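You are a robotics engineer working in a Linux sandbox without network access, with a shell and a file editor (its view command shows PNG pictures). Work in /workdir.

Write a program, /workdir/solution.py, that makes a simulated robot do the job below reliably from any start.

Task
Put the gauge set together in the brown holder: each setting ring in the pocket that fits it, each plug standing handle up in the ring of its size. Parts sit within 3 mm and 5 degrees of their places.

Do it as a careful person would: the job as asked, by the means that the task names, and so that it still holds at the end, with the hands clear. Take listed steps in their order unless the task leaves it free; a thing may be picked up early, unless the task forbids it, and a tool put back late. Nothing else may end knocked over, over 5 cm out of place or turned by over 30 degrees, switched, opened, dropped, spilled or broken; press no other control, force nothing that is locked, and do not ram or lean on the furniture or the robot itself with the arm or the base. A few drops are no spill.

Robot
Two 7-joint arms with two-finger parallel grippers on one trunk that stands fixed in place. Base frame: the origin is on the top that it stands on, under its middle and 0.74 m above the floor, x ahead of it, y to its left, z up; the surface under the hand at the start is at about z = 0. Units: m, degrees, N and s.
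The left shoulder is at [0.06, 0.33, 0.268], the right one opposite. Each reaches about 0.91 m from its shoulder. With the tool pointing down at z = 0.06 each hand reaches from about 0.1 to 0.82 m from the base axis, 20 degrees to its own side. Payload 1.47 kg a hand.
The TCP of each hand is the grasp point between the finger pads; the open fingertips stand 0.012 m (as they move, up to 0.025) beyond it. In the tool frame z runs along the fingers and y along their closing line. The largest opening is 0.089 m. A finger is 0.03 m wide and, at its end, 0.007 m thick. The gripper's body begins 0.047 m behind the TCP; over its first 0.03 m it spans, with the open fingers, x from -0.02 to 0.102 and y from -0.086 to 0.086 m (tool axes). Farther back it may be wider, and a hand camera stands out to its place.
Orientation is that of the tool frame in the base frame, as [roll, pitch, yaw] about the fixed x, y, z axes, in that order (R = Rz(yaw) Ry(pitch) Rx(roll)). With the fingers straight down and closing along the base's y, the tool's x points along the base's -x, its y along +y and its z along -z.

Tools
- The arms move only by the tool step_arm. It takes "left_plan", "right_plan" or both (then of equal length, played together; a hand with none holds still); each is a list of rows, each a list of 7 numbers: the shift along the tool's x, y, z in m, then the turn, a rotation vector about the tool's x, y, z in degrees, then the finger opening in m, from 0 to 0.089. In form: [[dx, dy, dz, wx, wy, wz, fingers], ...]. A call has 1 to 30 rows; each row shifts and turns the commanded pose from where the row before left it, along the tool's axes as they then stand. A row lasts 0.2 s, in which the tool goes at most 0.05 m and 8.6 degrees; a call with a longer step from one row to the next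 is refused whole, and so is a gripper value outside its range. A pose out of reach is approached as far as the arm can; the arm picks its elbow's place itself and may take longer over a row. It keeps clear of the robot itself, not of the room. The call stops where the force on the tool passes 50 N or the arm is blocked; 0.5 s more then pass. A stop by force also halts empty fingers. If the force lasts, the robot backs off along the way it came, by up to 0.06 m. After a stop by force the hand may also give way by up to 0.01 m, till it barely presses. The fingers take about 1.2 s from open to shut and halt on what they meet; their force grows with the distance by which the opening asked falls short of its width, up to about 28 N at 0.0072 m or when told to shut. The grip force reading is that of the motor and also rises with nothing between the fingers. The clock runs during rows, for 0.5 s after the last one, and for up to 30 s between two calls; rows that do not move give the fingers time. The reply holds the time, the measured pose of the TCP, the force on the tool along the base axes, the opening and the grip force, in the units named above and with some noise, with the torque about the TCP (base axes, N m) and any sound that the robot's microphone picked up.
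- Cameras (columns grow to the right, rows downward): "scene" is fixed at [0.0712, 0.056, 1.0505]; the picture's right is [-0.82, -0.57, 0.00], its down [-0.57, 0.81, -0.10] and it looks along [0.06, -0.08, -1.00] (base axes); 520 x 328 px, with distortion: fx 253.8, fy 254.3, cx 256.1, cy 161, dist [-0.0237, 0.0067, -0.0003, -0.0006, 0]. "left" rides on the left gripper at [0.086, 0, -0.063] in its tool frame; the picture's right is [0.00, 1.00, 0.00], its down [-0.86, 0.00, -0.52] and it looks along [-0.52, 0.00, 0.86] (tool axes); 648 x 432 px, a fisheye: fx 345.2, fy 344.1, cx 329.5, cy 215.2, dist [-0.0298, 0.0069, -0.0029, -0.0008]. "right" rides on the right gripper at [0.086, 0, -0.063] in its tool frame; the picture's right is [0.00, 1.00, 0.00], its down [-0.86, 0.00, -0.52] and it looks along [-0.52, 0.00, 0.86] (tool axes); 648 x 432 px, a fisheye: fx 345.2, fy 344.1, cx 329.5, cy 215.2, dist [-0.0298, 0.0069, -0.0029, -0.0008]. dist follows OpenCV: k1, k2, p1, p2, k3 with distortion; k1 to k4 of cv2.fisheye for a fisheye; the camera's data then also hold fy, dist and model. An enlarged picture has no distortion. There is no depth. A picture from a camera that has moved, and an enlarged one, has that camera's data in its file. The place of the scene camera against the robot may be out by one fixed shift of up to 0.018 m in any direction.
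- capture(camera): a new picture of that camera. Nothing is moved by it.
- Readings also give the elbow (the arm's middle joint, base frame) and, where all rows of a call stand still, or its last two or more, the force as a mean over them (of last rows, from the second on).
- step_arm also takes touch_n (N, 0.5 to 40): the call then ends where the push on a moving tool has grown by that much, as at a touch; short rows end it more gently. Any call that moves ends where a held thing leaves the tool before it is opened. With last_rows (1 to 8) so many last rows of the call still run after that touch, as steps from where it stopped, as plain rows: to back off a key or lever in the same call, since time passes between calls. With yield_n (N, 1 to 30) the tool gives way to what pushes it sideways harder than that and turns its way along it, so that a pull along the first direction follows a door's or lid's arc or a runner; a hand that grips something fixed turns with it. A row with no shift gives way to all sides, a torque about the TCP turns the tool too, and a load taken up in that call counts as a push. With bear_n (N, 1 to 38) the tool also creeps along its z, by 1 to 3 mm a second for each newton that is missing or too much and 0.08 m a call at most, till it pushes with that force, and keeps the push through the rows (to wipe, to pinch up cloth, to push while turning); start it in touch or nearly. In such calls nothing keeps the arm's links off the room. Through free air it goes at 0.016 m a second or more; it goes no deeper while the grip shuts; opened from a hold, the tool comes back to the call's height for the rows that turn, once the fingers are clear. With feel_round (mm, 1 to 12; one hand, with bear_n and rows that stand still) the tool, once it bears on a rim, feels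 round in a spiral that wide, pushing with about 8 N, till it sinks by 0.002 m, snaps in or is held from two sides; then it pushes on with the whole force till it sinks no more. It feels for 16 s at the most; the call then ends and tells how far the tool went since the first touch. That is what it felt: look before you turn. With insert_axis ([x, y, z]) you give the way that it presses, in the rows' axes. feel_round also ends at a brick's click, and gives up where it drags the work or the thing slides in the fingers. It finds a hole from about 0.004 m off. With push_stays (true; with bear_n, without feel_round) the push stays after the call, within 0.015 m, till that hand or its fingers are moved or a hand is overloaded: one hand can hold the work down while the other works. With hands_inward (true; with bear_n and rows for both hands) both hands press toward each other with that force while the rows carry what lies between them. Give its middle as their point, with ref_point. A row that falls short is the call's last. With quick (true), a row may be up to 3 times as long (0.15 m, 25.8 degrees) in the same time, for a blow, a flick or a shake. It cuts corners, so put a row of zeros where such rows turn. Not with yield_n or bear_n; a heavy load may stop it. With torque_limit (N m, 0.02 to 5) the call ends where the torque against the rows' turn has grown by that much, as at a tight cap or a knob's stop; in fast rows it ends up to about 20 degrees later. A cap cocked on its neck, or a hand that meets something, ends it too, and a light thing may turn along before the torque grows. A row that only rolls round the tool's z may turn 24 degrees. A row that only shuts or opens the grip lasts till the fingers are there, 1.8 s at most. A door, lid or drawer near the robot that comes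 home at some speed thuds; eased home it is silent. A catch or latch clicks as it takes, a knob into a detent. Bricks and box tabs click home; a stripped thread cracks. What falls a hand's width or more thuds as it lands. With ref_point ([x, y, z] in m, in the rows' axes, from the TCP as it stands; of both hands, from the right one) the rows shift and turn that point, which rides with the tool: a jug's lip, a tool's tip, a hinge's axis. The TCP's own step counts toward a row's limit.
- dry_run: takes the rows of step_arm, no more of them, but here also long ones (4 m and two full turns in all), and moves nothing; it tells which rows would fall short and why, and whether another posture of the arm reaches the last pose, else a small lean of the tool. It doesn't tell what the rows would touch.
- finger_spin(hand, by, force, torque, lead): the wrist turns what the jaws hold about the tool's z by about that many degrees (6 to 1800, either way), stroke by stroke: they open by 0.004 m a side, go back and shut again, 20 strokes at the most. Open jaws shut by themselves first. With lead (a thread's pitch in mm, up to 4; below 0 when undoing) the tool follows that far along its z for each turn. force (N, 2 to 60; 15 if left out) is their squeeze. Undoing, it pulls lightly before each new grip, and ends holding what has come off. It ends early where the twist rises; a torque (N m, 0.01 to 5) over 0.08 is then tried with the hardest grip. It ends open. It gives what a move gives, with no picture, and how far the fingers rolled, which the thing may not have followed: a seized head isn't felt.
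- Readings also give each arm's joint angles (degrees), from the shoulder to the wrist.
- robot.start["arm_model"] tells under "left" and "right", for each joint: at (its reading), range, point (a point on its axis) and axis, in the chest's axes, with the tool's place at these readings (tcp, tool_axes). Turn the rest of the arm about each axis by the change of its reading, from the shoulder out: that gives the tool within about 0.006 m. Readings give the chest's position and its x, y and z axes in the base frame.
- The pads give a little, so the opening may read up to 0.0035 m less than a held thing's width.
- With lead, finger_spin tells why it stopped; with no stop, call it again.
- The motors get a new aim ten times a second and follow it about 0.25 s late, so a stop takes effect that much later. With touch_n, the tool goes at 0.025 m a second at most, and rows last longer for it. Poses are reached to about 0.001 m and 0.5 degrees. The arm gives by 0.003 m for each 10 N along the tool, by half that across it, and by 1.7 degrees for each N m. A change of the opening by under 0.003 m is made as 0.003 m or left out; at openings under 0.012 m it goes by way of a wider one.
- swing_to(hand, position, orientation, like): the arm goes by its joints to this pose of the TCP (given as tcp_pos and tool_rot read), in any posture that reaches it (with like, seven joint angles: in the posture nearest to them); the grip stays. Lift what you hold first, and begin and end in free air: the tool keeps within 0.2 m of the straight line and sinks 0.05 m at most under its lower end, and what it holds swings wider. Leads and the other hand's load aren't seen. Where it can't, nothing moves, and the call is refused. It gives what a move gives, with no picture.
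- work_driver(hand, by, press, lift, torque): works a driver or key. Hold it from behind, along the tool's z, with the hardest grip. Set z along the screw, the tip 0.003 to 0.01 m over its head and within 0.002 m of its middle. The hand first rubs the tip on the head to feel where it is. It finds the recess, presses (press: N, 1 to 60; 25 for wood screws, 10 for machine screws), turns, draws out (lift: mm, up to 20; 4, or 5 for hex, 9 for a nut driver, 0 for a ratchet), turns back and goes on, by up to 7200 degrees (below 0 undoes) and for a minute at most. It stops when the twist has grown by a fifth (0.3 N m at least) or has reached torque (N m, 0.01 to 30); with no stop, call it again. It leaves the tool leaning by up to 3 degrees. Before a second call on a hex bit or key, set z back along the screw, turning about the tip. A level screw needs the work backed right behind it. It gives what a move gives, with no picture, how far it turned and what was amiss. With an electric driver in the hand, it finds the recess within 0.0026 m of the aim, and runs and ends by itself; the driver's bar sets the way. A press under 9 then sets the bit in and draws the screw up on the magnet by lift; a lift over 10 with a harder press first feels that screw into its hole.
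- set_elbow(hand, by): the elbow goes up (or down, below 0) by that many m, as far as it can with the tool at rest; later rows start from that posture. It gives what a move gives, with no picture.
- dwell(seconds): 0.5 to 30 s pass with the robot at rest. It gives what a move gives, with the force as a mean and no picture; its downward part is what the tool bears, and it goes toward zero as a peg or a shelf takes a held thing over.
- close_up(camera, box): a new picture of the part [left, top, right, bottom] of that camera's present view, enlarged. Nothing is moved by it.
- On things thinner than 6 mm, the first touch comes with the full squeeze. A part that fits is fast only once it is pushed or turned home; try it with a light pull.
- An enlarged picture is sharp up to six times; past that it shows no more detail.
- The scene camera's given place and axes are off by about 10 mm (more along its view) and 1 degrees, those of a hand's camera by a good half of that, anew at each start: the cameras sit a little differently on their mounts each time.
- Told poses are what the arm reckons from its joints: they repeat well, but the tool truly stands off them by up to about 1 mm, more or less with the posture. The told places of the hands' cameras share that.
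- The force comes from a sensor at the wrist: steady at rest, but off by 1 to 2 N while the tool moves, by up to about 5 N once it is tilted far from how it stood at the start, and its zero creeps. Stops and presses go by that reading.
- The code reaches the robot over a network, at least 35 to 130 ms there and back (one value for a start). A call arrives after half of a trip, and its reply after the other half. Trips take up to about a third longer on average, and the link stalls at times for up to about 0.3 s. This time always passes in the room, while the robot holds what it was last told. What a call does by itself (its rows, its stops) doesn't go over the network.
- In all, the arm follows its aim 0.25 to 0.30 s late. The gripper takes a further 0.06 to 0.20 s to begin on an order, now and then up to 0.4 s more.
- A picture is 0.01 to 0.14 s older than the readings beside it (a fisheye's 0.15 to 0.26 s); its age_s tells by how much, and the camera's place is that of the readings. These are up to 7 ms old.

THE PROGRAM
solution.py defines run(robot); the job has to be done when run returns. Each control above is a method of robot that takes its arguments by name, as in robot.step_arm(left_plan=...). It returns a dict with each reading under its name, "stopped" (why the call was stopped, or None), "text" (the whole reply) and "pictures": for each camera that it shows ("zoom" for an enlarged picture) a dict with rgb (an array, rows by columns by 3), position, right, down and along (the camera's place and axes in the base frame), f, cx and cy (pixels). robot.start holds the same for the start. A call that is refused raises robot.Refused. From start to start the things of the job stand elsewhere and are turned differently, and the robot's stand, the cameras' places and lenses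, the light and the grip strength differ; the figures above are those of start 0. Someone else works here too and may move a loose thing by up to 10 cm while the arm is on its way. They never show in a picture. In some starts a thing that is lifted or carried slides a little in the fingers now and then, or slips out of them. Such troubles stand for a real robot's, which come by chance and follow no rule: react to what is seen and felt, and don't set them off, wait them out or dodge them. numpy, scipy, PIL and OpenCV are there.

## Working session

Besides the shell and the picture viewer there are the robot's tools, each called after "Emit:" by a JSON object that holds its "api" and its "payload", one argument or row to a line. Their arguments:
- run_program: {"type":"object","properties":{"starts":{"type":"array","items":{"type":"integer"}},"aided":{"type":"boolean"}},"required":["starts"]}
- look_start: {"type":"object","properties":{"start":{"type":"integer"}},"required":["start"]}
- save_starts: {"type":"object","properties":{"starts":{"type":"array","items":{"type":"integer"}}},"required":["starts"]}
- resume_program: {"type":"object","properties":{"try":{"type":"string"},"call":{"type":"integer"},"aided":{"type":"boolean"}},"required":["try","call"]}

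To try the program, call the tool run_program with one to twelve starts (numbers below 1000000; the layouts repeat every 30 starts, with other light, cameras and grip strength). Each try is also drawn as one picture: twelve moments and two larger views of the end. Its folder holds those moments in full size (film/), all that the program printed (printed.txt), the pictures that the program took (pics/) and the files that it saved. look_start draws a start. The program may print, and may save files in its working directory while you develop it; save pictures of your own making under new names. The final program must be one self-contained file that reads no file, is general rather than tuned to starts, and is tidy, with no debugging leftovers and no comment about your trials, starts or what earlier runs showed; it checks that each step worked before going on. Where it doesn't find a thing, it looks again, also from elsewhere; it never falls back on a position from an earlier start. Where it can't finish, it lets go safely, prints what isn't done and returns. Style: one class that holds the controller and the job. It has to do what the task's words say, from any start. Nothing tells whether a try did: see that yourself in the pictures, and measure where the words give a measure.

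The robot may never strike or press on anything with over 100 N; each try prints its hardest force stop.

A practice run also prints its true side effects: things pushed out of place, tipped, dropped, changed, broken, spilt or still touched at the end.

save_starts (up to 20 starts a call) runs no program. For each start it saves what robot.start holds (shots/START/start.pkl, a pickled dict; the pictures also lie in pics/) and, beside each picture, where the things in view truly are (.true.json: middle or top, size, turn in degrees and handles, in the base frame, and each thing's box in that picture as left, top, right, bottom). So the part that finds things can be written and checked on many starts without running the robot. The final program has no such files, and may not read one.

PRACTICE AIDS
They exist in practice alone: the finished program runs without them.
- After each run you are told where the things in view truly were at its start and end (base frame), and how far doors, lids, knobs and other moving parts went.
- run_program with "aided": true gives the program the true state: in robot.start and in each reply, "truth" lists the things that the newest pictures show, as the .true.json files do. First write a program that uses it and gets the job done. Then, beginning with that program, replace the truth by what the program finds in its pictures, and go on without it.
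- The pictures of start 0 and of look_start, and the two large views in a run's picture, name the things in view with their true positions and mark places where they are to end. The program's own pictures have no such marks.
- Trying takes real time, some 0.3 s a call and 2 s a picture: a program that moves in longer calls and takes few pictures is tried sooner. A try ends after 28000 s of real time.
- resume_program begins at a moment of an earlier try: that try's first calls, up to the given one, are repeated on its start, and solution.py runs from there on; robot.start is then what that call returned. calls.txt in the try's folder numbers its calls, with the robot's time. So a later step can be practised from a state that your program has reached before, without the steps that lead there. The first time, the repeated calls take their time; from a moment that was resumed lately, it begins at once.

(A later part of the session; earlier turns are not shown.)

```bash
cd /workdir; for d in $(ls -d runs/* | tail -2); do echo $d; cut -c1-250 $d/printed.txt; done
```

```text
runs/008_start15
1 swing left 3.5 [0.32 0.41 0.47] err [-0.1 -0.3  0.3] [-20 -32   2 105   1 107  12] [1 0 0 0 0 0 0] None
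2 swing right 6.8 [ 0.327 -0.401  0.285] err [ 0.  -0.3 -0.7] [-12 -44  -3 144  -1  76 -14] [0 0 0 0 0 0 0] None
5 swing right 9.4 [ 0.394 -0.401  0.297] err [ 0.3 -0.1  0.3] [-13 -56  -3 162  11  39 -22] [ 1  0 -1  0 -1  0  1] None
8 swing right 12.6 [ 0.327 -0.101  0.285] err [-0.3  0.1  0. ] [ 36 -27   5 133   0  71  40] [-1  0  1  0  0  0  0] None
11 swing right 15.2 [ 0.394 -0.101  0.297] err [-0.1 -0.4 -0.3] [ 41 -33   3 147 -33  44  63] [0 0 0 0 0 0 0] None
namespace(front=np.float64(0.7150000000000007), right=np.float64(-0.5699999999999996))
[[ 0.22092369  0.15887108  0.01512152]
 [ 0.22101097  0.10432195  0.01844734]
 [ 0.2222      0.0437      0.02158713]
 [ 0.2227     -0.0223      0.0245205 ]
 [ 0.22344286 -0.09502858  0.02769262]]
14 swing right 20.9 [0.184 0.008 0.16 ] err [0.  0.1 0.1] [  71  -16   -1  145    0   51 -110] [0 0 0 0 0 0 0] None
17 swing right 28.0 [0.217 0.032 0.163] err [ 0.  -0.2  0.1] [121  12 -50 118  -4  76 151] [-6 -1  6  0 -2  0  1] None
20 swing right 31.9 [0.273 0.007 0.156] err [-0.2 -0.8 -0.2] [ 84  -7 -28 136   1  53  56] [-1  0  1  0  0  0  0] None
23 swing right 36.7 [ 0.227 -0.017  0.163] err [ 0.5 -0.2 -0.3] [ 59 -28  -4 161  30  32 -68] [0 0 0 0 0 0 0] None
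26 swing right 39.5 [0.233 0.002 0.165] err [-0.1  0.4  0.3] [  64  -12  -11  141   22   55 -110] [-1  0  1  0  0  0  0] None
right MOUNT [ 0.9 -3.2 72.9] [-0.31 -0.67  0.58] mad 0.10316662818076264 863
[[225.4, 114.9, 11.3], [225.2, 77.0, 13.4], [225.0, 35.0, 15.5], [224.8, -11.3, 17.5], [224.6, -61.7, 19.6]]
29 swing right 43.1 [ 0.244 -0.202  0.156] err [-0.5 -0.4 -0. ] [ 49 -37  -1 161 -16  69 -44] [-1  0  1  0  1  0  0] None
36 swing right 47.9 [ 0.286 -0.3    0.156] err [ 0.1 -0.4 -0. ] [ 23 -39  -1 162 -17  67 -50] [0 0 0 0 0 0 0] None
43 swing right 52.7 [ 0.234 -0.157  0.156] err [-0.2  0.3 -0.3] [ 49 -30   6 156 -11  67 -40] [0 0 0 0 0 0 0] None
50 swing right 57.6 [ 0.329 -0.024  0.156] err [ 0.6  0.3 -0. ] [ 41  -1  16 130 -18  60 -53] [0 0 0 0 0 0 0] None
57 swing right 62.1 [ 0.305 -0.078  0.156] err [-0.1 -0.5  0.1] [ 38  -8  15 137 -12  64 -40] [0 0 0 0 0 0 0] None
64 swing right 67.4 [ 0.32 -0.41  0.47] err [-0.4  0.1  0.1] [-13 -32  -2 105  -1 107 -15] [1 0 0 0 0 0 0] None
65 swing left 69.0 [0.325 0.199 0.285] err [-0.1  0.4 -0.2] [ 21 -39   5 142   2  74  24] [0 0 0 0 0 0 0] None
68 swing left 71.6 [0.393 0.199 0.296] err [-0.3 -0.4 -0.2] [ 33 -49  -3 157 -29  43  47] [-1  0  1  0  2  0 -1] None
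71 swing left 76.6 [0.184 0.072 0.16 ] err [ 0.1  0.3 -0.2] [  66  -33   -2  158   -1   54 -115] [ 0  0 -1  0  0  0  0] None
74 swing left 79.6 [0.225 0.097 0.163] err [ 0.3  0.  -0.3] [ 48 -46  -6 171  24  44 -73] [ 1  0 -1  0  0  0  0] None
77 swing left 84.0 [0.271 0.07  0.156] err [-0.2 -0.4 -0.3] [ 49 -18  -1 147   4  54  46] [-3  0  3  0  1  0 -1] None
80 swing left 88.1 [0.218 0.045 0.163] err [-0.   0.3  0. ] [ 22  -8  46 134  -8  73 151] [ 0  0 -1  0  0  0  0] None
83 swing left 95.8 [0.235 0.07  0.164] err [-0.3 -0.4  0.1] [  91  -17  -41  141    2   68 -139] [-4  1  4  0  1  0 -1] None
left MOUNT [ -0.6  -4.1 110. ] [-0.31 -0.61  0.05] mad 0.09682889442967027 732
[[223.6, 122.0, 9.0], [223.1, 91.7, 10.7], [222.5, 58.0, 12.3], [221.8, 21.1, 14.0], [223.4, -95.0, 27.7]]
real 65.50573825836182
runs/008_start27
1 swing left 2.6 [0.32 0.41 0.47] err [-0.2  0.6  0.3] [-21 -32   2 105   1 107 -49] [ 2  0 -1  0 -1  0  1] None
2 swing right 5.9 [ 0.326 -0.4    0.285] err [-0.5 -0.2  0. ] [-12 -44  -3 144  -1  76 -13] [1 0 0 0 0 0 0] None
5 swing right 8.7 [ 0.394 -0.4    0.297] err [ 0.   0.4 -0.2] [-13 -56  -3 162  11  39 -22] [ 0  0  0  0 -1  0  1] None
8 swing right 11.8 [ 0.326 -0.1    0.285] err [-0.1  0.4  0.3] [ 36 -27   5 133   0  71  41] [-1  0  1  0  1  0 -1] None
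11 swing right 14.4 [ 0.394 -0.1    0.297] err [-0.3 -0.4  0. ] [ 41 -33   3 147 -33  44  63] [0 0 0 0 0 0 0] None
namespace(front=np.float64(0.7150000000000007), right=np.float64(-0.7099999999999997))
[[ 0.225       0.0185      0.01595316]
 [ 0.22433032 -0.03702808  0.01875476]
 [ 0.22394244 -0.09832733  0.0220109 ]
 [ 0.2245     -0.1655      0.02482448]
 [ 0.2245     -0.239       0.02778499]]
14 swing right 20.3 [ 0.186 -0.136  0.16 ] err [ 0.1  0.2 -0.1] [  60  -48   -3  167   -2   61 -121] [0 0 0 0 0 0 0] None
17 swing right 27.6 [ 0.221 -0.11   0.163] err [ 0.1 -0.3 -0. ] [ 47 -18  17 145 -10  73 148] [-4  0  4  0  1  0 -1] None
20 swing right 31.8 [ 0.275 -0.134  0.156] err [-0.   0.2 -0.1] [ 38 -28   2 155   5  57  37] [-1  0  1  0  1  0  0] None
23 swing right 36.4 [ 0.228 -0.16   0.163] err [-0.1 -0.   0.1] [ 18 -57   7 173  35  63 -94] [-1  0  1  0  1  1 -1] None
26 swing right 39.1 [ 0.235 -0.142  0.165] err [ 0.4 -0.4  0. ] [  25  -32    7  157   23   68 -130] [0 0 0 0 0 0 0] None
right MOUNT [ 1.5 -0.6 74. ] [0.03 0.05 0.15] mad 0.12311644017634626 872
[[225.7, -29.5, 11.4], [225.5, -68.0, 13.6], [225.3, -110.9, 15.7], [225.1, -158.1, 17.8], [224.8, -209.4, 19.9]]
29 swing right 42.8 [ 0.319 -0.314  0.156] err [ 0.1 -0.1  0.1] [ 22 -38  -5 162 -24  60 -69] [0 0 0 0 0 0 0] None
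36 swing right 47.6 [ 0.336 -0.414  0.156] err [ 0.  -0.2 -0.4] [  2 -30  -6 158 -25  57 -69] [0 0 0 0 0 0 0] None
43 swing right 52.5 [ 0.321 -0.268  0.156] err [-0.   0.5  0.5] [ 31 -32  -4 159 -22  61 -61] [-1  0  1  0  0  0  0] None
50 swing right 57.6 [ 0.479 -0.225  0.156] err [ 0.6 -0.3 -0.1] [ 39  -3 -17 135 -25  49 -82] [-3  0  3  0  0  0  0] None
57 swing right 63.2 [ 0.206 -0.355  0.156] err [ 0.1 -0.4 -0.4] [ -2 -52   2 167  -5  81 -19] [0 0 0 0 0 0 0] None
64 swing right 68.7 [ 0.32 -0.41  0.47] err [-0.1 -0.5 -0.2] [-13 -32  -2 105  -1 107 -16] [0 0 0 0 0 0 0] None
65 swing left 71.0 [0.326 0.2   0.285] err [ 0.2 -0.4  0.4] [ 21 -39   5 142   2  74  24] [0 0 0 0 0 0 0] None
68 swing left 73.5 [0.394 0.2   0.297] err [ 0.2 -0.5 -0.3] [ 33 -49  -4 157 -29  43  46] [-2  0  2  0  2 -1 -1] None
71 swing left 78.5 [ 0.186 -0.07   0.16 ] err [-0.1  0.2 -0.2] [  64   -4    8  134    1   51 -108] [0 0 0 0 0 0 0] None
74 swing left 81.4 [ 0.228 -0.046  0.163] err [ 0.1  0.3 -0.4] [ 64 -16  -2 152  32  28 -65] [-2  0  2  0  1  0 -1] None
77 swing left 85.8 [ 0.275 -0.071  0.156] err [-0.1  0.1  0.1] [ 68   4  -9 124   6  54  56] [-6  0  6  0  0  0  0] None
80 swing left 89.9 [ 0.22  -0.096  0.163] err [ 0.2  0.4 -0.2] [ 93  20 -21 103  -5  81 154] [-4  0  4  0 -1  0  1] None
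83 swing left 97.6 [ 0.237 -0.072  0.165] err [-0.5 -0.2 -0.3] [  41    9   19  117   13   68 -137] [-1  0  1  0  0  0  0] None
left MOUNT [ 4.6 -1.3 56.4] [-0.28 -0.72 -0.11] mad 0.09894475904754022 722
[[225.1, -7.4, 12.2], [225.0, -48.7, 14.5], [225.0, -94.5, 16.8], [224.9, -145.0, 19.0], [224.5, -239.0, 27.8]]
real 66.21438670158386
```

```bash
cd /workdir && ls -la . dev tmp runs && cat dev/p1_head.py
```

```text
.:
total 68
drwxr-xr-x  8 agent agent  4096 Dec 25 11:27 .
drwxr-xr-x 22 root  root   4096 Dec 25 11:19 ..
drwxr-xr-x  2 agent agent  4096 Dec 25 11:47 dev
drwxr-xr-x  2 agent agent  4096 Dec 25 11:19 pics
drwxr-xr-x  9 agent agent  4096 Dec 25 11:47 runs
drwxr-xr-x 32 agent agent  4096 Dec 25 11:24 shots
-rw-r--r--  1 agent agent 33824 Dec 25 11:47 solution.py
drwxr-xr-x  3 agent agent  4096 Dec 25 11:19 start0
drwxr-xr-x  2 agent agent  4096 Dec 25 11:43 tmp

dev:
total 60
drwxr-xr-x 2 agent agent  4096 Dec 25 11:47 .
drwxr-xr-x 8 agent agent  4096 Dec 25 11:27 ..
-rw-r--r-- 1 agent agent  2162 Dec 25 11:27 base.py
-rw-r--r-- 1 agent agent  2230 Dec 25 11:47 collect.py
-rw-r--r-- 1 agent agent  2210 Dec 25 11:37 kin0.py
-rw-r--r-- 1 agent agent  6637 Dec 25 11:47 p1_head.py
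-rw-r--r-- 1 agent agent 24957 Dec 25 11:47 p2_motion.py
-rw-r--r-- 1 agent agent  2215 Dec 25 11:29 vis0.py

runs:
total 36
drwxr-xr-x 9 agent agent 4096 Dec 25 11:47 .
drwxr-xr-x 8 agent agent 4096 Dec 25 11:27 ..
drwxr-xr-x 3 agent agent 4096 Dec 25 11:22 002_start1
drwxr-xr-x 4 agent agent 4096 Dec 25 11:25 004_start0
drwxr-xr-x 4 agent agent 4096 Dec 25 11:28 005_start0
drwxr-xr-x 4 agent agent 4096 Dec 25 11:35 006_start0
drwxr-xr-x 4 agent agent 4096 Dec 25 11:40 007_start0
drwxr-xr-x 4 agent agent 4096 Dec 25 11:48 008_start15
drwxr-xr-x 4 agent agent 4096 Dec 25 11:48 008_start27

tmp:
total 18028
drwxr-xr-x 2 agent agent    4096 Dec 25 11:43 .
drwxr-xr-x 8 agent agent    4096 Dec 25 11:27 ..
-rw-r--r-- 1 agent agent 2441046 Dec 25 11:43 a.png
-rw-r--r-- 1 agent agent  820785 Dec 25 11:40 b.png
-rw-r--r-- 1 agent agent     459 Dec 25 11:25 cat.py
-rw-r--r-- 1 agent agent 2460119 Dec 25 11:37 iks.pkl
-rw-r--r-- 1 agent agent     563 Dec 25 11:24 lay.py
-rw-r--r-- 1 agent agent 2603235 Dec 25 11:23 m0.png
-rw-r--r-- 1 agent agent 2556664 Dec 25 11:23 m12.png
-rw-r--r-- 1 agent agent 2456444 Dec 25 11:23 m16.png
-rw-r--r-- 1 agent agent 2465916 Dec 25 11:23 m4.png
-rw-r--r-- 1 agent agent 2587605 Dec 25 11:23 m8.png
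-rw-r--r-- 1 agent agent    1107 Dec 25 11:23 mont.py
-rw-r--r-- 1 agent agent     304 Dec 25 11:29 mount0.npy
-rw-r--r-- 1 agent agent    1663 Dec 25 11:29 t1.py
-rw-r--r-- 1 agent agent    1887 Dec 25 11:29 t2.py
-rw-r--r-- 1 agent agent     714 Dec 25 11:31 t3.py
-rw-r--r-- 1 agent agent    1201 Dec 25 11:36 t4.py
-rw-r--r-- 1 agent agent     692 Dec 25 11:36 t5.py
-rw-r--r-- 1 agent agent    2055 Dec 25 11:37 t6.py
-rw-r--r-- 1 agent agent    1165 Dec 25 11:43 t7.py
"""Assemble the gauge set: every ring into its pocket, every plug into its ring.

The hand cameras survey the table and are calibrated on the holder's pockets. Each part is
then measured from close by, picked up, measured again in the fingers, felt into its place
and checked there. Lengths are in metres and angles in radians unless stated otherwise.
"""
from types import SimpleNamespace as Record

import cv2
import numpy as np
from scipy import ndimage
from scipy.optimize import least_squares, linear_sum_assignment
from scipy.spatial.transform import Rotation

HANDS = ("right", "left")
SIDE = {"left": 1.0, "right": -1.0}
UP = np.array([0.0, 0.0, 1.0])

# The gauge set, smallest size first. A part's pose is the middle of its foot and its axes.
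BORES = (0.008, 0.012, 0.016, 0.020, 0.025)
RING_DIAMETERS = (0.032, 0.038, 0.044, 0.050, 0.056)
RING_HEIGHT = 0.018
RING_STRIPE = (0.0054, 0.0126)
PLUG_HEIGHT = 0.070
PLUG_SHOULDER = 0.025
PLUG_BAND = (0.032, 0.036)
HANDLE_FLATS = 0.014
HANDLE_CORNER = HANDLE_FLATS / np.sqrt(3)
HOLDER_TOP = 0.018
POCKET_FLOOR = 0.012
STAND_FLOOR = 0.008
STAND_TOP = 0.024

OPEN = 0.089
CARRY_HEIGHT = 0.10     # a carried part's foot passes over everything on the table
SWING_HEIGHT = 0.14     # lowest point of hand and load where a joint move begins or ends
CLUTTER_HEIGHT = 0.06   # assumed wherever the bare table has not been seen

# Table map: cell centres, indexed [x, y].
CELL = 0.005
MAP_X = np.arange(-0.15, 0.9, CELL)
MAP_Y = np.arange(-1.0, 0.9, CELL)

# Spheres [x, y, z, radius] that stand for the hand in clearance checks, in tool axes.
HAND_SPHERES = np.array([
    [0, 0.03, 0.005, 0.027], [0, -0.03, 0.005, 0.027], [0, 0.048, -0.04, 0.029],
    [0, -0.048, -0.04, 0.029], [0, 0.03, -0.09, 0.026], [0, -0.03, -0.09, 0.026],
    [0.086, 0, -0.065, 0.012], [0, 0, -0.15, 0.048], [0, 0, -0.2, 0.048], [0, 0, -0.25, 0.04]])
# Capsules (end, end, radius) that stand for the camera mast.
MAST = (((0, 0, 0), (0, 0, 0.05), 0.048), ((0, 0, 0.11), (0.04, 0, 0.11), 0.008),
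        ((0, 0, 0.12), (-0.08, 0, 0.8), 0.018))


def unit(v):
    return v / np.linalg.norm(v, axis=-1, keepdims=True)


def turn(rotvec):
    return Rotation.from_rotvec(rotvec).as_matrix()


def rotvec_of(matrix):
    return Rotation.from_matrix(matrix).as_rotvec()


def align(a, b):
    """Smallest rotation that takes the unit vector a to the unit vector b."""
    axis = np.cross(a, b)
    sine = np.linalg.norm(axis, axis=-1, keepdims=True)
    return turn(axis / (sine + 1e-12) * np.arctan2(sine, np.sum(a * b, axis=-1, keepdims=True)))


def tilt_of(axes):
    """Angle in degrees between a part's axis and the vertical."""
    return np.degrees(np.arccos(np.clip(axes[2, 2], -1, 1)))


def tool_axes(yaw, pitch=0.0):
    """Fingers down and camera towards -x, pitched (camera up) and yawed, both in degrees."""
    return Rotation.from_euler("ZY", [yaw, pitch], degrees=True).as_matrix() * [-1, 1, -1]


def fingertip(opening):
    """How far the fingertips stand beyond the TCP; their linkage pushes them out as they shut."""
    return np.sqrt(0.055 ** 2 - (opening / 2 - 0.009) ** 2) - 0.030


def segment_distance(points, a, b):
    span = b - a
    share = np.sum((points - a) * span, axis=-1) / (np.sum(span * span, axis=-1) + 1e-12)
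    return np.linalg.norm(points - a - np.clip(share, 0, 1)[..., None] * span, axis=-1)


def circle(count, start=0.0):
    angles = start + np.linspace(0, 2 * np.pi, count, endpoint=False)
    return np.stack([np.cos(angles), np.sin(angles), np.zeros(count)], axis=1)


def project(view, points):
    """Pixels at which a view shows points of the base frame."""
    q = (points - view.origin) @ view.axes
    off_axis = np.hypot(q[..., 0], q[..., 1]) + 1e-12
    angle = np.arctan2(off_axis, q[..., 2])
    if view.dist is None:
        radius = np.tan(np.minimum(angle, 1.5))
    else:
        radius = angle * np.polyval(view.dist, np.minimum(angle, 1.3) ** 2)
    return q[..., :2] * (radius / off_axis)[..., None] * view.focal + view.centre


def rays(view, pixels):
    """Unit directions of pixels, in the camera's own axes."""
    q = (np.asarray(pixels, float) - view.centre) / view.focal
    radius = np.linalg.norm(q, axis=-1, keepdims=True) + 1e-12
    angle = np.arctan(radius)
    if view.dist is not None:
        for _ in range(8):
            angle = radius / np.polyval(view.dist, angle ** 2)
    return np.concatenate([q * np.sin(angle) / radius, np.cos(angle)], axis=-1)


def meet_level(view, directions, height):
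    """Points where rays of a view meet a horizontal plane."""
    d = directions @ view.axes.T
    return view.origin + d * ((height - view.origin[2]) / np.minimum(d[..., 2], -1e-6))[..., None]


def sample(image, pixels):
    """Values of a float image at pixels; nan outside it."""
    flat = pixels.reshape(-1, 2)
    values = ndimage.map_coordinates(image, [flat[:, 1], flat[:, 0]], order=1, cval=np.nan)
    return values.reshape(pixels.shape[:-1])


def feature(view, name):
    """A single-channel image of the view that brings out one material; nan behind the fingers."""
    if name not in view.features:
        r, g, b = cv2.split(cv2.GaussianBlur(view.rgb.astype(np.float32), (0, 0), 0.7))
        image = {
            "steel": lambda: np.log(np.minimum(np.minimum(r, g), b) + 12),
            "light": lambda: np.log(g + 12),
            "green": lambda: (g - np.maximum(r, b)) / (g + 12),
            "felt": lambda: (r - 2 * g + np.minimum(b, r * 0.6)) / (r + g + b + 20) * (r > b),
            "table": lambda: (np.minimum(g, b) - r) / (np.maximum(g, b) + 12),
        }[name]()
        view.features[name] = np.where(view.hidden, np.nan, image).astype(np.float32)
    return view.features[name]


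def level_grid(xs, ys, height):
    return np.stack(np.broadcast_arrays(xs[:, None], ys[None, :], height), axis=-1)


def find_steps(image, pixels, normals, reach):
    """Offset and size of the strongest rise of an image along each normal, within reach pixels."""
    offsets = np.arange(-np.ceil(reach) - 2, np.ceil(reach) + 2.1, 0.5)
    profile = sample(image, pixels[:, None] + offsets[:, None] * normals[:, None])
    visible = np.isfinite(profile).all(axis=1)
    rise = np.nan_to_num(profile[:, 6:] - profile[:, :-6])
    offsets = offsets[3:-3]
    best = np.clip((rise * (1 - 0.3 * (offsets / offsets[-1]) ** 2)).argmax(axis=1), 1, len(offsets) - 2)
    before, peak, after = (rise[np.arange(len(best)), best + k] for k in (-1, 0, 1))
    shift = np.clip(0.5 * (before - after) / np.minimum(before - 2 * peak + after, -1e-6), -1, 1)
    return offsets[best] + 0.5 * shift, np.where(visible, peak, np.nan)
```

```bash
cd /workdir && cat dev/p2_motion.py
```

```text
class GaugeSetJob:
    """Controller and job. A step that fails raises RuntimeError, and the job recovers from it."""

    def __init__(self, robot):
        self.robot = robot
        self.state = robot.start
        self.opening = dict.fromkeys(HANDS, OPEN)
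        self.aim = {hand: self.pose(hand) for hand in HANDS}
        self.load = dict.fromkeys(HANDS)
        self.arms = {hand: self.arm_model(hand) for hand in HANDS}
        self.mount = {hand: np.zeros(6) for hand in HANDS}
        self.camera = {}
        for hand in HANDS:
            view = self.make_view(hand, robot.start["pictures"][hand])
            position, axes = view.tool
            self.camera[hand] = Record(offset=(view.origin - position) @ axes,
                                       along=view.axes[:, 2] @ axes, wide=view)
        self.bare = np.zeros((len(MAP_X), len(MAP_Y)), bool)
        self.table = Record(front=0.68, right=-0.56)
        self.pockets = {}
        self.parts = [Record(kind=kind, size=size, pose=None, done=False)
                      for kind in ("ring", "plug") for size in range(len(BORES))]

    # Kinematics

    def pose(self, hand):
        axes = Rotation.from_euler("xyz", self.state[f"{hand}_tool_rot"], degrees=True)
        return np.array(self.state[f"{hand}_tcp_pos"], float), axes.as_matrix()

    def joints(self, hand):
        return np.radians(self.state[f"{hand}_joint angles"])

    def arm_model(self, hand):
        model = self.state["arm_model"][hand]
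        chest = np.array(self.state["chest position"])
        axes = unit(np.array(model["axis"]))
        low, high = np.radians(model["range"]).T
        return Record(at=np.radians(model["at"]), low=low, high=high, axes=axes,
                      points=chest + model["point"], tcp=chest + model["tcp"],
                      tool=np.array(model["tool_axes"]).T,
                      skew=np.array([np.cross(np.eye(3), axis) for axis in axes]))

    def forward(self, hand, q):
        """TCP, tool axes, joint points and joint axes for a batch of postures."""
        arm = self.arms[hand]
        rotation, shift = np.tile(np.eye(3), (len(q), 1, 1)), np.zeros((len(q), 3))
        points, axes = np.empty((2, len(q), 7, 3))
        for i, skew in enumerate(arm.skew):
            points[:, i] = rotation @ arm.points[i] + shift
            axes[:, i] = rotation @ arm.axes[i]
            angle = (q[:, i] - arm.at[i])[:, None, None]
            rotation = rotation @ (np.eye(3) + np.sin(angle) * skew + (1 - np.cos(angle)) * (skew @ skew))
            shift = points[:, i] - rotation @ arm.points[i]
        return rotation @ arm.tcp + shift, rotation @ arm.tool, points, axes

    def inverse(self, hand, positions, axes, seeds, steps=30):
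        """Postures near the seeds that reach a batch of poses, and which of them do reach."""
        arm, q = self.arms[hand], seeds
        for step in range(steps + 1):
            tcp, tool, points, joint_axes = self.forward(hand, q)
            error = np.hstack([positions - tcp, 0.25 * rotvec_of(axes @ tool.transpose(0, 2, 1))])
            miss = np.linalg.norm(error, axis=1)
            if step == steps or miss.max() < 3e-4:
                return q, miss < 1e-3
            jacobian = np.concatenate([np.cross(joint_axes, tcp[:, None] - points), 0.25 * joint_axes], 2)
            pull = (jacobian @ error[..., None])[..., 0]
            jacobian[((q < arm.low + 0.03) & (pull < 0)) | ((q > arm.high - 0.03) & (pull > 0))] = 0
            normal = jacobian.transpose(0, 2, 1) @ jacobian + 2e-4 * np.eye(6)
            change = (jacobian @ np.linalg.solve(normal, error[..., None]))[..., 0]
            change *= np.minimum(1, 0.4 / (np.abs(change).max(axis=1, keepdims=True) + 1e-9))
            q = np.clip(q + change, arm.low + 0.02, arm.high - 0.02)

    def clearances(self, hand, q):
        """Gaps of a batch of postures to the robot itself, to the walls and to the table."""
        tcp, tool, points, axes = self.forward(hand, q)
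        shoulder, upper, elbow, wrist = (points[:, None, i] for i in (0, 2, 3, 4))
        forearm = wrist + SIDE[hand] * axes[:, None, 4] * np.array([0, 0.08, 0.16])[:, None]
        centres = np.concatenate([tcp[:, None] + HAND_SPHERES[:, :3] @ tool.transpose(0, 2, 1), forearm], 1)
        radii = np.r_[HAND_SPHERES[:, 3], 0.055, 0.045, 0.045]
        housing = 0.04 * axes[:, None, 1]
        capsules = [(shoulder * [1, 1, 0], shoulder - 0.1 * UP, 0.074), (shoulder - 0.1 * UP, shoulder, 0.063),
                    (shoulder - housing, shoulder + housing, 0.053),
                    (shoulder, shoulder + 0.6 * (upper - shoulder), 0.05)]
        capsules += [(np.array(a), np.array(b), radius) for a, b, radius in MAST]
        other = HANDS[1 - HANDS.index(hand)]
        other_tcp, _, other_points, _ = self.forward(other, self.joints(other)[None])
        chain = [other_points[0, 0] * [1, 1, 0], *other_points[0, [0, 3, 4, 6]], other_tcp[0]]
        capsules += [(a, b, 0.075) for a, b in zip(chain, chain[1:])]
        robot = np.min([segment_distance(centres, a, b) - radii - radius for a, b, radius in capsules], (0, 2))
        outline = np.concatenate([centres, elbow], axis=1)
        margin = np.r_[np.maximum(radii, 0.04), 0.075]
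        walls = np.minimum(self.table.front - outline[..., 0], outline[..., 1] - self.table.right) - margin
        return robot, walls.min(axis=1), (outline[..., 2] - margin).min(axis=1)

    def posture_cost(self, hand, q):
        """Low for postures with the elbow up, the joints off their ends and room all round."""
        arm = self.arms[hand]
        robot, walls, _ = self.clearances(hand, q)
        points = self.forward(hand, q)[2]
        elbow, wrist = points[:, 3] - points[:, 0], points[:, 4] - points[:, 0]
        swivel = np.sum(elbow * unit(np.cross(wrist, UP)), axis=1)
        slack = np.minimum(q - arm.low, arm.high - q) / np.radians([35, 20, 35, 12, 12, 20, 50])
        cost = (swivel / 0.14) ** 2 + 1.5 * (np.abs(q[:, 4]) > 1.6) + 2 * (np.abs(q[:, 2]) > 1.6)
        cost += 2 * np.sum(np.clip(1 - slack, 0, 1) ** 2, axis=1)
        cost += 3 * np.clip(1 - q[:, 3] / 0.7, 0, 1) + 10 * np.clip(-elbow[:, 2] / 0.1, 0, None)
        cost += 5 * np.clip(1 - robot / 0.02, 0, None) ** 2 + 5 * np.clip(1 - walls / 0.04, 0, None) ** 2
        return np.where((robot > -0.012) & (walls > -0.01), cost, np.inf)

    def rank(self, hand, options, moving=True):
        """Options (pose, hover, cost) that the hand can take, cheapest first, each with its posture."""
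        if not options:
            return []
        seeds = np.array([[swivel, -0.4, -swivel, 2.3, roll * np.sign(spin), -1.1 if roll else 1.1, spin]
                          for swivel in (0, 0.5, -0.5, 1.1, -1.1) for spin in (-1.8, 1.8)
                          for roll in (0, 2.8, -2.8)])
        index = np.repeat(np.arange(len(options)), len(seeds))
        positions, axes = (np.array([option.pose[k] for option in options])[index] for k in (0, 1))
        hovers = np.array([option.hover for option in options])[index]
        q = np.tile(seeds, (len(options), 1))
        reach = positions - self.arms[hand].points[0]
        q[:, 0] -= SIDE[hand] * np.arctan2(reach[:, 1], reach[:, 0])
        q, reached = self.inverse(hand, positions, axes, q)
        if not reached.any():
            return []
        q, index = q[reached], index[reached]
        above, reached = self.inverse(hand, hovers[reached], axes[reached], q, steps=12)
        cost = np.maximum(self.posture_cost(hand, q), self.posture_cost(hand, above))
        cost += np.array([option.cost for option in options])[index]
        if moving:
            cost += 0.15 * np.linalg.norm(above - self.joints(hand), axis=1)
        ranked = {}
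        for i in np.argsort(cost):
            family = (index[i], round(above[i, 4] / np.pi))
            if reached[i] and np.isfinite(cost[i]) and family not in ranked:
                ranked[family] = Record(**{**vars(options[index[i]]), "hand": hand,
                                           "cost": cost[i], "posture": above[i]})
        return list(ranked.values())

    # Motion

    def rows(self, hand, poses, step=0.04, degrees=8.0):
        """Plan rows that take the commanded pose through the given poses in straight lines."""
        rows, (position, axes) = [], self.aim[hand]
        for goal, goal_axes in poses:
            rotvec = rotvec_of(axes.T @ goal_axes)
            count = int(max(np.linalg.norm(goal - position) / step, np.degrees(np.linalg.norm(rotvec)) / degrees)) + 1
            for i in range(count):
                shift = (goal - position) @ axes @ turn(rotvec * i / count)
                rows.append((np.r_[shift, np.degrees(rotvec)] / count).tolist() + [self.opening[hand]])
            position, axes = goal, goal_axes
        return rows

    def still(self, hand, count=1):
        return [[0.0] * 6 + [self.opening[hand]]] * count

    def take_reply(self, hand, reply, aim):
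        """Store the readings; the aim stands for the commanded pose while the tool is close to it."""
        self.state = reply
        position, axes = self.pose(hand)
        near = np.linalg.norm(aim[0] - position) < 0.002
        aligned = np.linalg.norm(rotvec_of(aim[1].T @ axes)) < 0.015
        self.aim[hand] = (aim[0] if near else position, aim[1] if aligned else axes)
        return reply["stopped"]

    def move(self, hand, *poses, step=0.04, **options):
        """Go through the poses; returns why the hand was stopped, or None."""
        rows = self.rows(hand, poses, step) + ([] if options else self.still(hand))
        for first in range(0, len(rows), 30):
            reply = self.robot.step_arm(**{f"{hand}_plan": rows[first:first + 30]}, **options)
            if self.take_reply(hand, reply, poses[-1]):
                return reply["stopped"]
        return None

    def go(self, hand, *poses, step=0.04):
        """A move through free air, which has to arrive."""
        stopped = self.move(hand, *poses, step=step)
        if stopped or np.linalg.norm(self.pose(hand)[0] - poses[-1][0]) > 0.006:
            raise RuntimeError(f"the {hand} hand did not arrive: {stopped or 'out of reach'}")

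    def set_fingers(self, hand, opening):
        self.opening[hand] = float(np.clip(opening, 0, OPEN))
        reply = self.robot.step_arm(**{f"{hand}_plan": self.still(hand, 2)})
        self.take_reply(hand, reply, self.aim[hand])
        return reply[f"{hand}_width"]

    def dry_run(self, hand, poses, step=0.06, degrees=25.0):
        rows = self.rows(hand, poses, step, degrees)
        if len(rows) > 30:
            return self.dry_run(hand, poses, step * 1.5, degrees * 1.5)
        return self.robot.dry_run(**{f"{hand}_plan": rows})["text"]

    def in_reach(self, hand, *poses):
        return "fall short" not in self.dry_run(hand, poses)

    def has_posture(self, hand, pose):
        """Whether the robot knows any posture for a pose, whatever the way there."""
        return "no clear posture" not in self.dry_run(hand, [pose], 1.0, 180.0)

    def lowest_point(self, hand, axes):
        """How far the hand and its load reach below the TCP at an orientation."""
        points = self.hand_points(self.state[f"{hand}_width"])
        if self.load[hand]:
            points = np.vstack([points, self.load[hand].grip[0]])
        return -(points @ axes[2]).min()

    def rise(self, hand, height):
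        """Lift until the lowest point of hand and load is at a height; give way where the robot is in the way."""
        position, axes = self.aim[hand]
        lift = height + self.lowest_point(hand, axes) - position[2]
        if lift < 0.004:
            return
        first = (position + min(lift, 0.03) * UP, axes)
        away = unit((position - self.arms[hand].points[0]) * [1, 1, 0])
        for drift in (np.zeros(3), -axes[:, 2] * [1, 1, 0], 0.6 * away, np.array([0.6, 0, 0])):
            goal = (first[0] + max(lift - 0.03, 0) * (UP + drift), axes)
            if self.in_reach(hand, first, goal):
                break
        self.go(hand, first, goal, step=0.025)

    def swing(self, hand, pose, posture):
        orientation = Rotation.from_matrix(pose[1]).as_euler("xyz", degrees=True)
        try:
            reply = self.robot.swing_to(hand=hand, position=pose[0].tolist(), orientation=orientation.tolist(),
                                        like=np.degrees(posture).tolist())
        except self.robot.Refused:
            return False
        if self.take_reply(hand, reply, pose):
            raise RuntimeError(f"the {hand} hand was stopped on its way: {reply['stopped']}")
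        return True

    def swing_is_clear(self, hand, posture):
        """Whether turning the joints evenly to a posture keeps off the robot, the walls and the things."""
        robot, walls, table = self.clearances(hand, np.linspace(self.joints(hand), posture, 16))
        return (robot.min() > min(robot[0], robot[-1], 0.01) - 0.008
                and walls.min() > min(walls[0], walls[-1], 0.03) - 0.01
                and table.min() > min(table[0], table[-1]) - 0.025)

    def travel(self, hand, pose, posture):
        """Swing to a pose high over the table, by way of a raised arm if the direct way is not clear."""
        self.rise(hand, SWING_HEIGHT)
        for wrist in (self.joints(hand)[4:], posture[4:]):
            if self.swing_is_clear(hand, posture) and self.swing(hand, pose, posture):
                return True
            raised = np.r_[0.45, -0.1, 0.0, 1.8, wrist]
            tcp, tool = self.forward(hand, raised[None])[:2]
            self.swing(hand, (tcp[0], tool[0]), raised)
        return self.swing(hand, pose, posture)

    def visit(self, hand, options, tries=6):
        """Go to the hover point of the best option from which the hand gets on to its pose."""
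        for option in self.rank(hand, options)[:tries]:
            if self.travel(hand, (option.hover, option.pose[1]), option.posture):
                if option.hover is option.pose[0]:
                    return True
                if self.in_reach(hand, option.pose):
                    self.go(hand, option.pose)
                    return True
        return False

    def park(self, hand):
        """Take the hand high up to its own side, out of the other one's way."""
        position = np.array([0.32, 0.41 * SIDE[hand], 0.47])
        if np.linalg.norm(self.pose(hand)[0] - position) > 0.02:
            self.visit(hand, [Record(pose=(position, tool_axes(yaw)), hover=position, cost=0)
                              for yaw in (150, 180, 210)])

    def make_way_for(self, hand):
        self.park(HANDS[1 - HANDS.index(hand)])

    def hand_points(self, opening):
        """Points on the outside of the fingers, gripper body, camera and wrist, in tool axes."""
        tip, half = fingertip(opening), opening / 2
        fingers = [[x, side * (half + y), tip - z] for x in (-0.015, 0, 0.015) for side in (-1, 1)
                   for y, z in ((0.001, 0), (0.008, 0), (0.016, 0.02), (0.03, 0.045))]
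        body = [[x, y, -0.047] for x in (-0.02, 0.02) for y in (-0.07, -0.035, 0, 0.035, 0.07)]
        camera = [[x, y, z] for x in (0.07, 0.102) for y in (-0.02, 0.02) for z in (-0.047, -0.08)]
        wrist = [0.048 * circle(8) - z * UP for z in (0.1, 0.15, 0.2, 0.25)]
        return np.vstack([fingers, body, camera, *wrist])

    # Pictures

    def make_view(self, hand, picture):
        left, _, right = np.linalg.svd(np.array([picture[k] for k in ("right", "down", "along")]).T)
        fisheye = picture.get("model") == "fisheye"
        view = Record(hand=hand, rgb=picture["rgb"], features={}, tool=self.pose(hand),
                      told=(np.array(picture["position"], float), left @ right),
                      focal=np.array([picture["f"], picture.get("fy", picture["f"])]),
                      centre=np.array([picture["cx"], picture["cy"]]),
                      dist=np.r_[np.array(picture["dist"])[::-1], 1] if fisheye else None)
        self.apply_mount(view, self.mount[hand])
        view.hidden = self.finger_mask(view) if fisheye else np.zeros(view.rgb.shape[:2], bool)
        return view

    @staticmethod
    def apply_mount(view, mount):
        """Correct the told camera pose by a shift and a turn in the camera's own axes."""
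        view.origin = view.told[0] + view.told[1] @ mount[:3]
        view.axes = view.told[1] @ turn(mount[3:])

    def finger_mask(self, view):
        """Pixels of a whole picture that show the fingers or lie outside the lens's circle."""
        width = self.state[f"{view.hand}_width"]
        mask = (cv2.dilate(view.rgb.max(axis=2), np.ones((5, 5))) < 4).astype(np.uint8)
        for side in (-1, 1):
            corners = np.array([[x, side * (width / 2 + y), fingertip(width) - z] for x in (-0.02, 0.02)
                                for y, z in ((-0.006, -0.006), (0.016, -0.006), (-0.006, 0.08), (0.045, 0.07))])
            outline = project(view, view.tool[0] + corners @ view.tool[1].T)
            cv2.fillConvexPoly(mask, cv2.convexHull(outline.astype(np.int32)), 1)
        return cv2.dilate(mask, np.ones((9, 9))) > 0

    def picture(self, hand):
        return self.make_view(hand, self.robot.capture(camera=hand)["pictures"][hand])

    def close_up(self, hand, points):
        """An enlarged picture that takes in the given points of the base frame."""
        wide = self.camera[hand].wide
        position, axes = self.pose(hand)
        self.apply_mount(wide, self.mount[hand])
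        pixels = project(wide, wide.tool[0] + (points - position) @ axes @ wide.tool[1].T)
        size = np.array(wide.rgb.shape[1::-1])
        half = np.clip(np.ptp(pixels, axis=0).max() / 2 + 6, 54, size[1] / 2)
        middle = np.clip((pixels.min(axis=0) + pixels.max(axis=0)) / 2, half, size - half)
        box = np.r_[middle - half, middle + half].astype(int).tolist()
        return self.make_view(hand, self.robot.close_up(camera=hand, box=box)["pictures"]["zoom"])

    def aim_camera(self, hand, target, distance, yaws, pitch, costs=None):
        """Bring the camera to a distance from a point, looking at it, at one of the yaws."""
        camera, options = self.camera[hand], []
        for i, yaw in enumerate(yaws):
            axes = tool_axes(yaw, pitch)
            position = target - axes @ (camera.offset + distance * camera.along)
            lift = SWING_HEIGHT + self.lowest_point(hand, axes) - position[2]
            options.append(Record(pose=(position, axes), hover=position + lift * UP if lift > 0 else position,
                                  cost=0 if costs is None else costs[i]))
        if not self.visit(hand, options, tries=4):
            return False
        self.set_fingers(hand, OPEN)
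        return True

    def map_table(self, view):
        """Add the bare table that a view shows to the map, and take the walls to stand at its edges."""
        grid = level_grid(MAP_X, MAP_Y, 0.0)
        colour = np.nan_to_num(sample(feature(view, "table"), project(view, grid)))
        steep = np.linalg.norm(grid[..., :2] - view.origin[:2], axis=-1) < 2 * view.origin[2]
        colour *= steep
        if (colour > 0.2).any():
            self.bare |= colour > max(0.2, 0.5 * np.median(colour[colour > 0.2]))
        wide = ndimage.binary_opening(self.bare, np.ones((9, 9)))
        if wide.any():
            self.table.front = max(self.table.front, MAP_X[wide.any(axis=1)].max() - 0.01)
            self.table.right = min(self.table.right, MAP_Y[wide.any(axis=0)].min() + 0.01)

    def scan(self, hand, offset=0.0):
        """Overlapping pictures of the hand's half of the table, from places shifted by an offset."""
        self.make_way_for(hand)
        views = []
        for y in ((-0.40, -0.10) if hand == "right" else (0.20,)):
            for x, pitch in ((0.22, 3), (0.46, 36)):
                target = np.array([x + offset, y + abs(offset), 0.0])
                if self.aim_camera(hand, target, 0.40 - abs(offset), (165, 180, 195), pitch, (0.5, 0, 0.5)):
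                    views.append(self.picture(hand))
                    self.map_table(views[-1])
        return views

    # The holder

    @staticmethod
    def felt_patches(view):
        """Middle and radius of each round patch of red felt in a view."""
        cell = 0.001
        xs, ys = (np.arange(c - 0.45, c + 0.45, cell) for c in view.origin[:2])
        felt = np.nan_to_num(sample(feature(view, "felt"), project(view, level_grid(xs, ys, HOLDER_TOP))))
        mask = ndimage.binary_opening(ndimage.gaussian_filter(felt, 1.0) > 0.17, np.ones((5, 5)))
        patches = []
        for contour in cv2.findContours(mask.astype(np.uint8), cv2.RETR_EXTERNAL, cv2.CHAIN_APPROX_NONE)[0]:
            (j, i), radius = cv2.minEnclosingCircle(contour)
            if 0.012 < radius * cell < 0.034 and cv2.contourArea(contour) > 0.65 * np.pi * radius ** 2:
                patches.append(np.array([xs[0] + i * cell, ys[0] + j * cell, radius * cell]))
        return patches

    def find_pockets(self, views):
        """Rough middles and radii of the pockets, smallest first, from the view that shows them best."""
        best, least = None, 0.004
        for view in views:
            patches = np.array(sorted(self.felt_patches(view), key=lambda patch: patch[2]))
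            if len(patches) == len(BORES):
                misfit = np.abs(patches[:, 2] - np.array(RING_DIAMETERS) / 2).max()
                if misfit < least:
                    best, least = patches, misfit
        return best

    @staticmethod
    def pocket_rim(view, middle, radius, reach):
        """Rays to a pocket's rim near a guess, with the middle that they give; None if it isn't seen."""
        outward = circle(72)
        middle = np.r_[middle[:2], HOLDER_TOP]
        for reach in (reach, 0.0015):
            pixels = project(view, middle + radius * outward)
            normals = project(view, middle + (radius + reach) * outward) - pixels
            span = np.median(np.linalg.norm(normals, axis=1))
            offsets, rise = find_steps(feature(view, "light"), pixels, unit(normals), min(span, 30))
            seen = rise > 0.1
            if seen.mean() < 0.45:
                return None
            directions = rays(view, (pixels + offsets[:, None] * unit(normals))[seen])
            points = meet_level(view, directions, HOLDER_TOP)[:, :2]
            fit = least_squares(lambda c: np.linalg.norm(points - c[:2], axis=1) - c[2], np.r_[middle[:2], radius],
                                loss="cauchy", f_scale=0.0003, x_scale=0.001)
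            middle[:2] = fit.x[:2]
        good = np.abs(fit.fun) < 0.0006
        if good.sum() < 0.45 * len(outward) or abs(fit.x[2] - radius) > 0.003:
            return None
        return Record(rays=directions[good], middle=middle, share=good.sum() / len(outward))

    def calibrate(self, hand, rough):
        """Look at the pockets from all round; fit their places and the camera's mounting together."""
        self.make_way_for(hand)
        nearest = np.argsort(np.linalg.norm(rough[:, :2] - [0.3, 0.15 * SIDE[hand]], axis=1))
        target = np.r_[rough[nearest[:4], :2].mean(axis=0), HOLDER_TOP]
        sightings = []
        for yaw, pitch in ((0, 0), (80, 25), (180, -5), (280, 25), (330, 20), (130, 0), (230, 0), (30, 10)):
            if len({id(s.view) for s in sightings}) >= 5:
                break
            if not self.aim_camera(hand, target, 0.24, (yaw - 20, yaw, yaw + 20), pitch, (0.3, 0, 0.3)):
                continue
            view = self.picture(hand)
            for patch in self.felt_patches(view):
                distance = np.linalg.norm(rough[:, :2] - patch[:2], axis=1)
                size = distance.argmin()
                rim = self.pocket_rim(view, patch, RING_DIAMETERS[size] / 2, 0.005)
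                if distance[size] < 0.026 and rim and rim.share > 0.7:
                    sightings.append(Record(view=view, size=size, rays=rim.rays[::2]))
        if len({id(s.view) for s in sightings}) < 3:
            raise RuntimeError(f"the {hand} camera sees too little of the holder")

        def residuals(x):
            pockets, errors = x[6:].reshape(-1, 3), []
            for sighting in sightings:
                self.apply_mount(sighting.view, x[:6])
                points = meet_level(sighting.view, sighting.rays, HOLDER_TOP)
                pocket = pockets[sighting.size]
                errors.append(np.linalg.norm(points[:, :2] - pocket[:2], axis=1) - pocket[2])
            return np.concatenate(errors + [0.1 * x[:6], 0.01 * (pockets - rough).ravel()])

        fit = least_squares(residuals, np.r_[np.zeros(6), rough.ravel()], loss="soft_l1", f_scale=0.0005, x_scale=0.01)
        if np.median(np.abs(fit.fun)) > 0.001:
            raise RuntimeError(f"the {hand} camera's pictures of the holder disagree")
        self.mount[hand] = fit.x[:6]
        self.pockets[hand] = fit.x[6:].reshape(-1, 3)
        return fit
```

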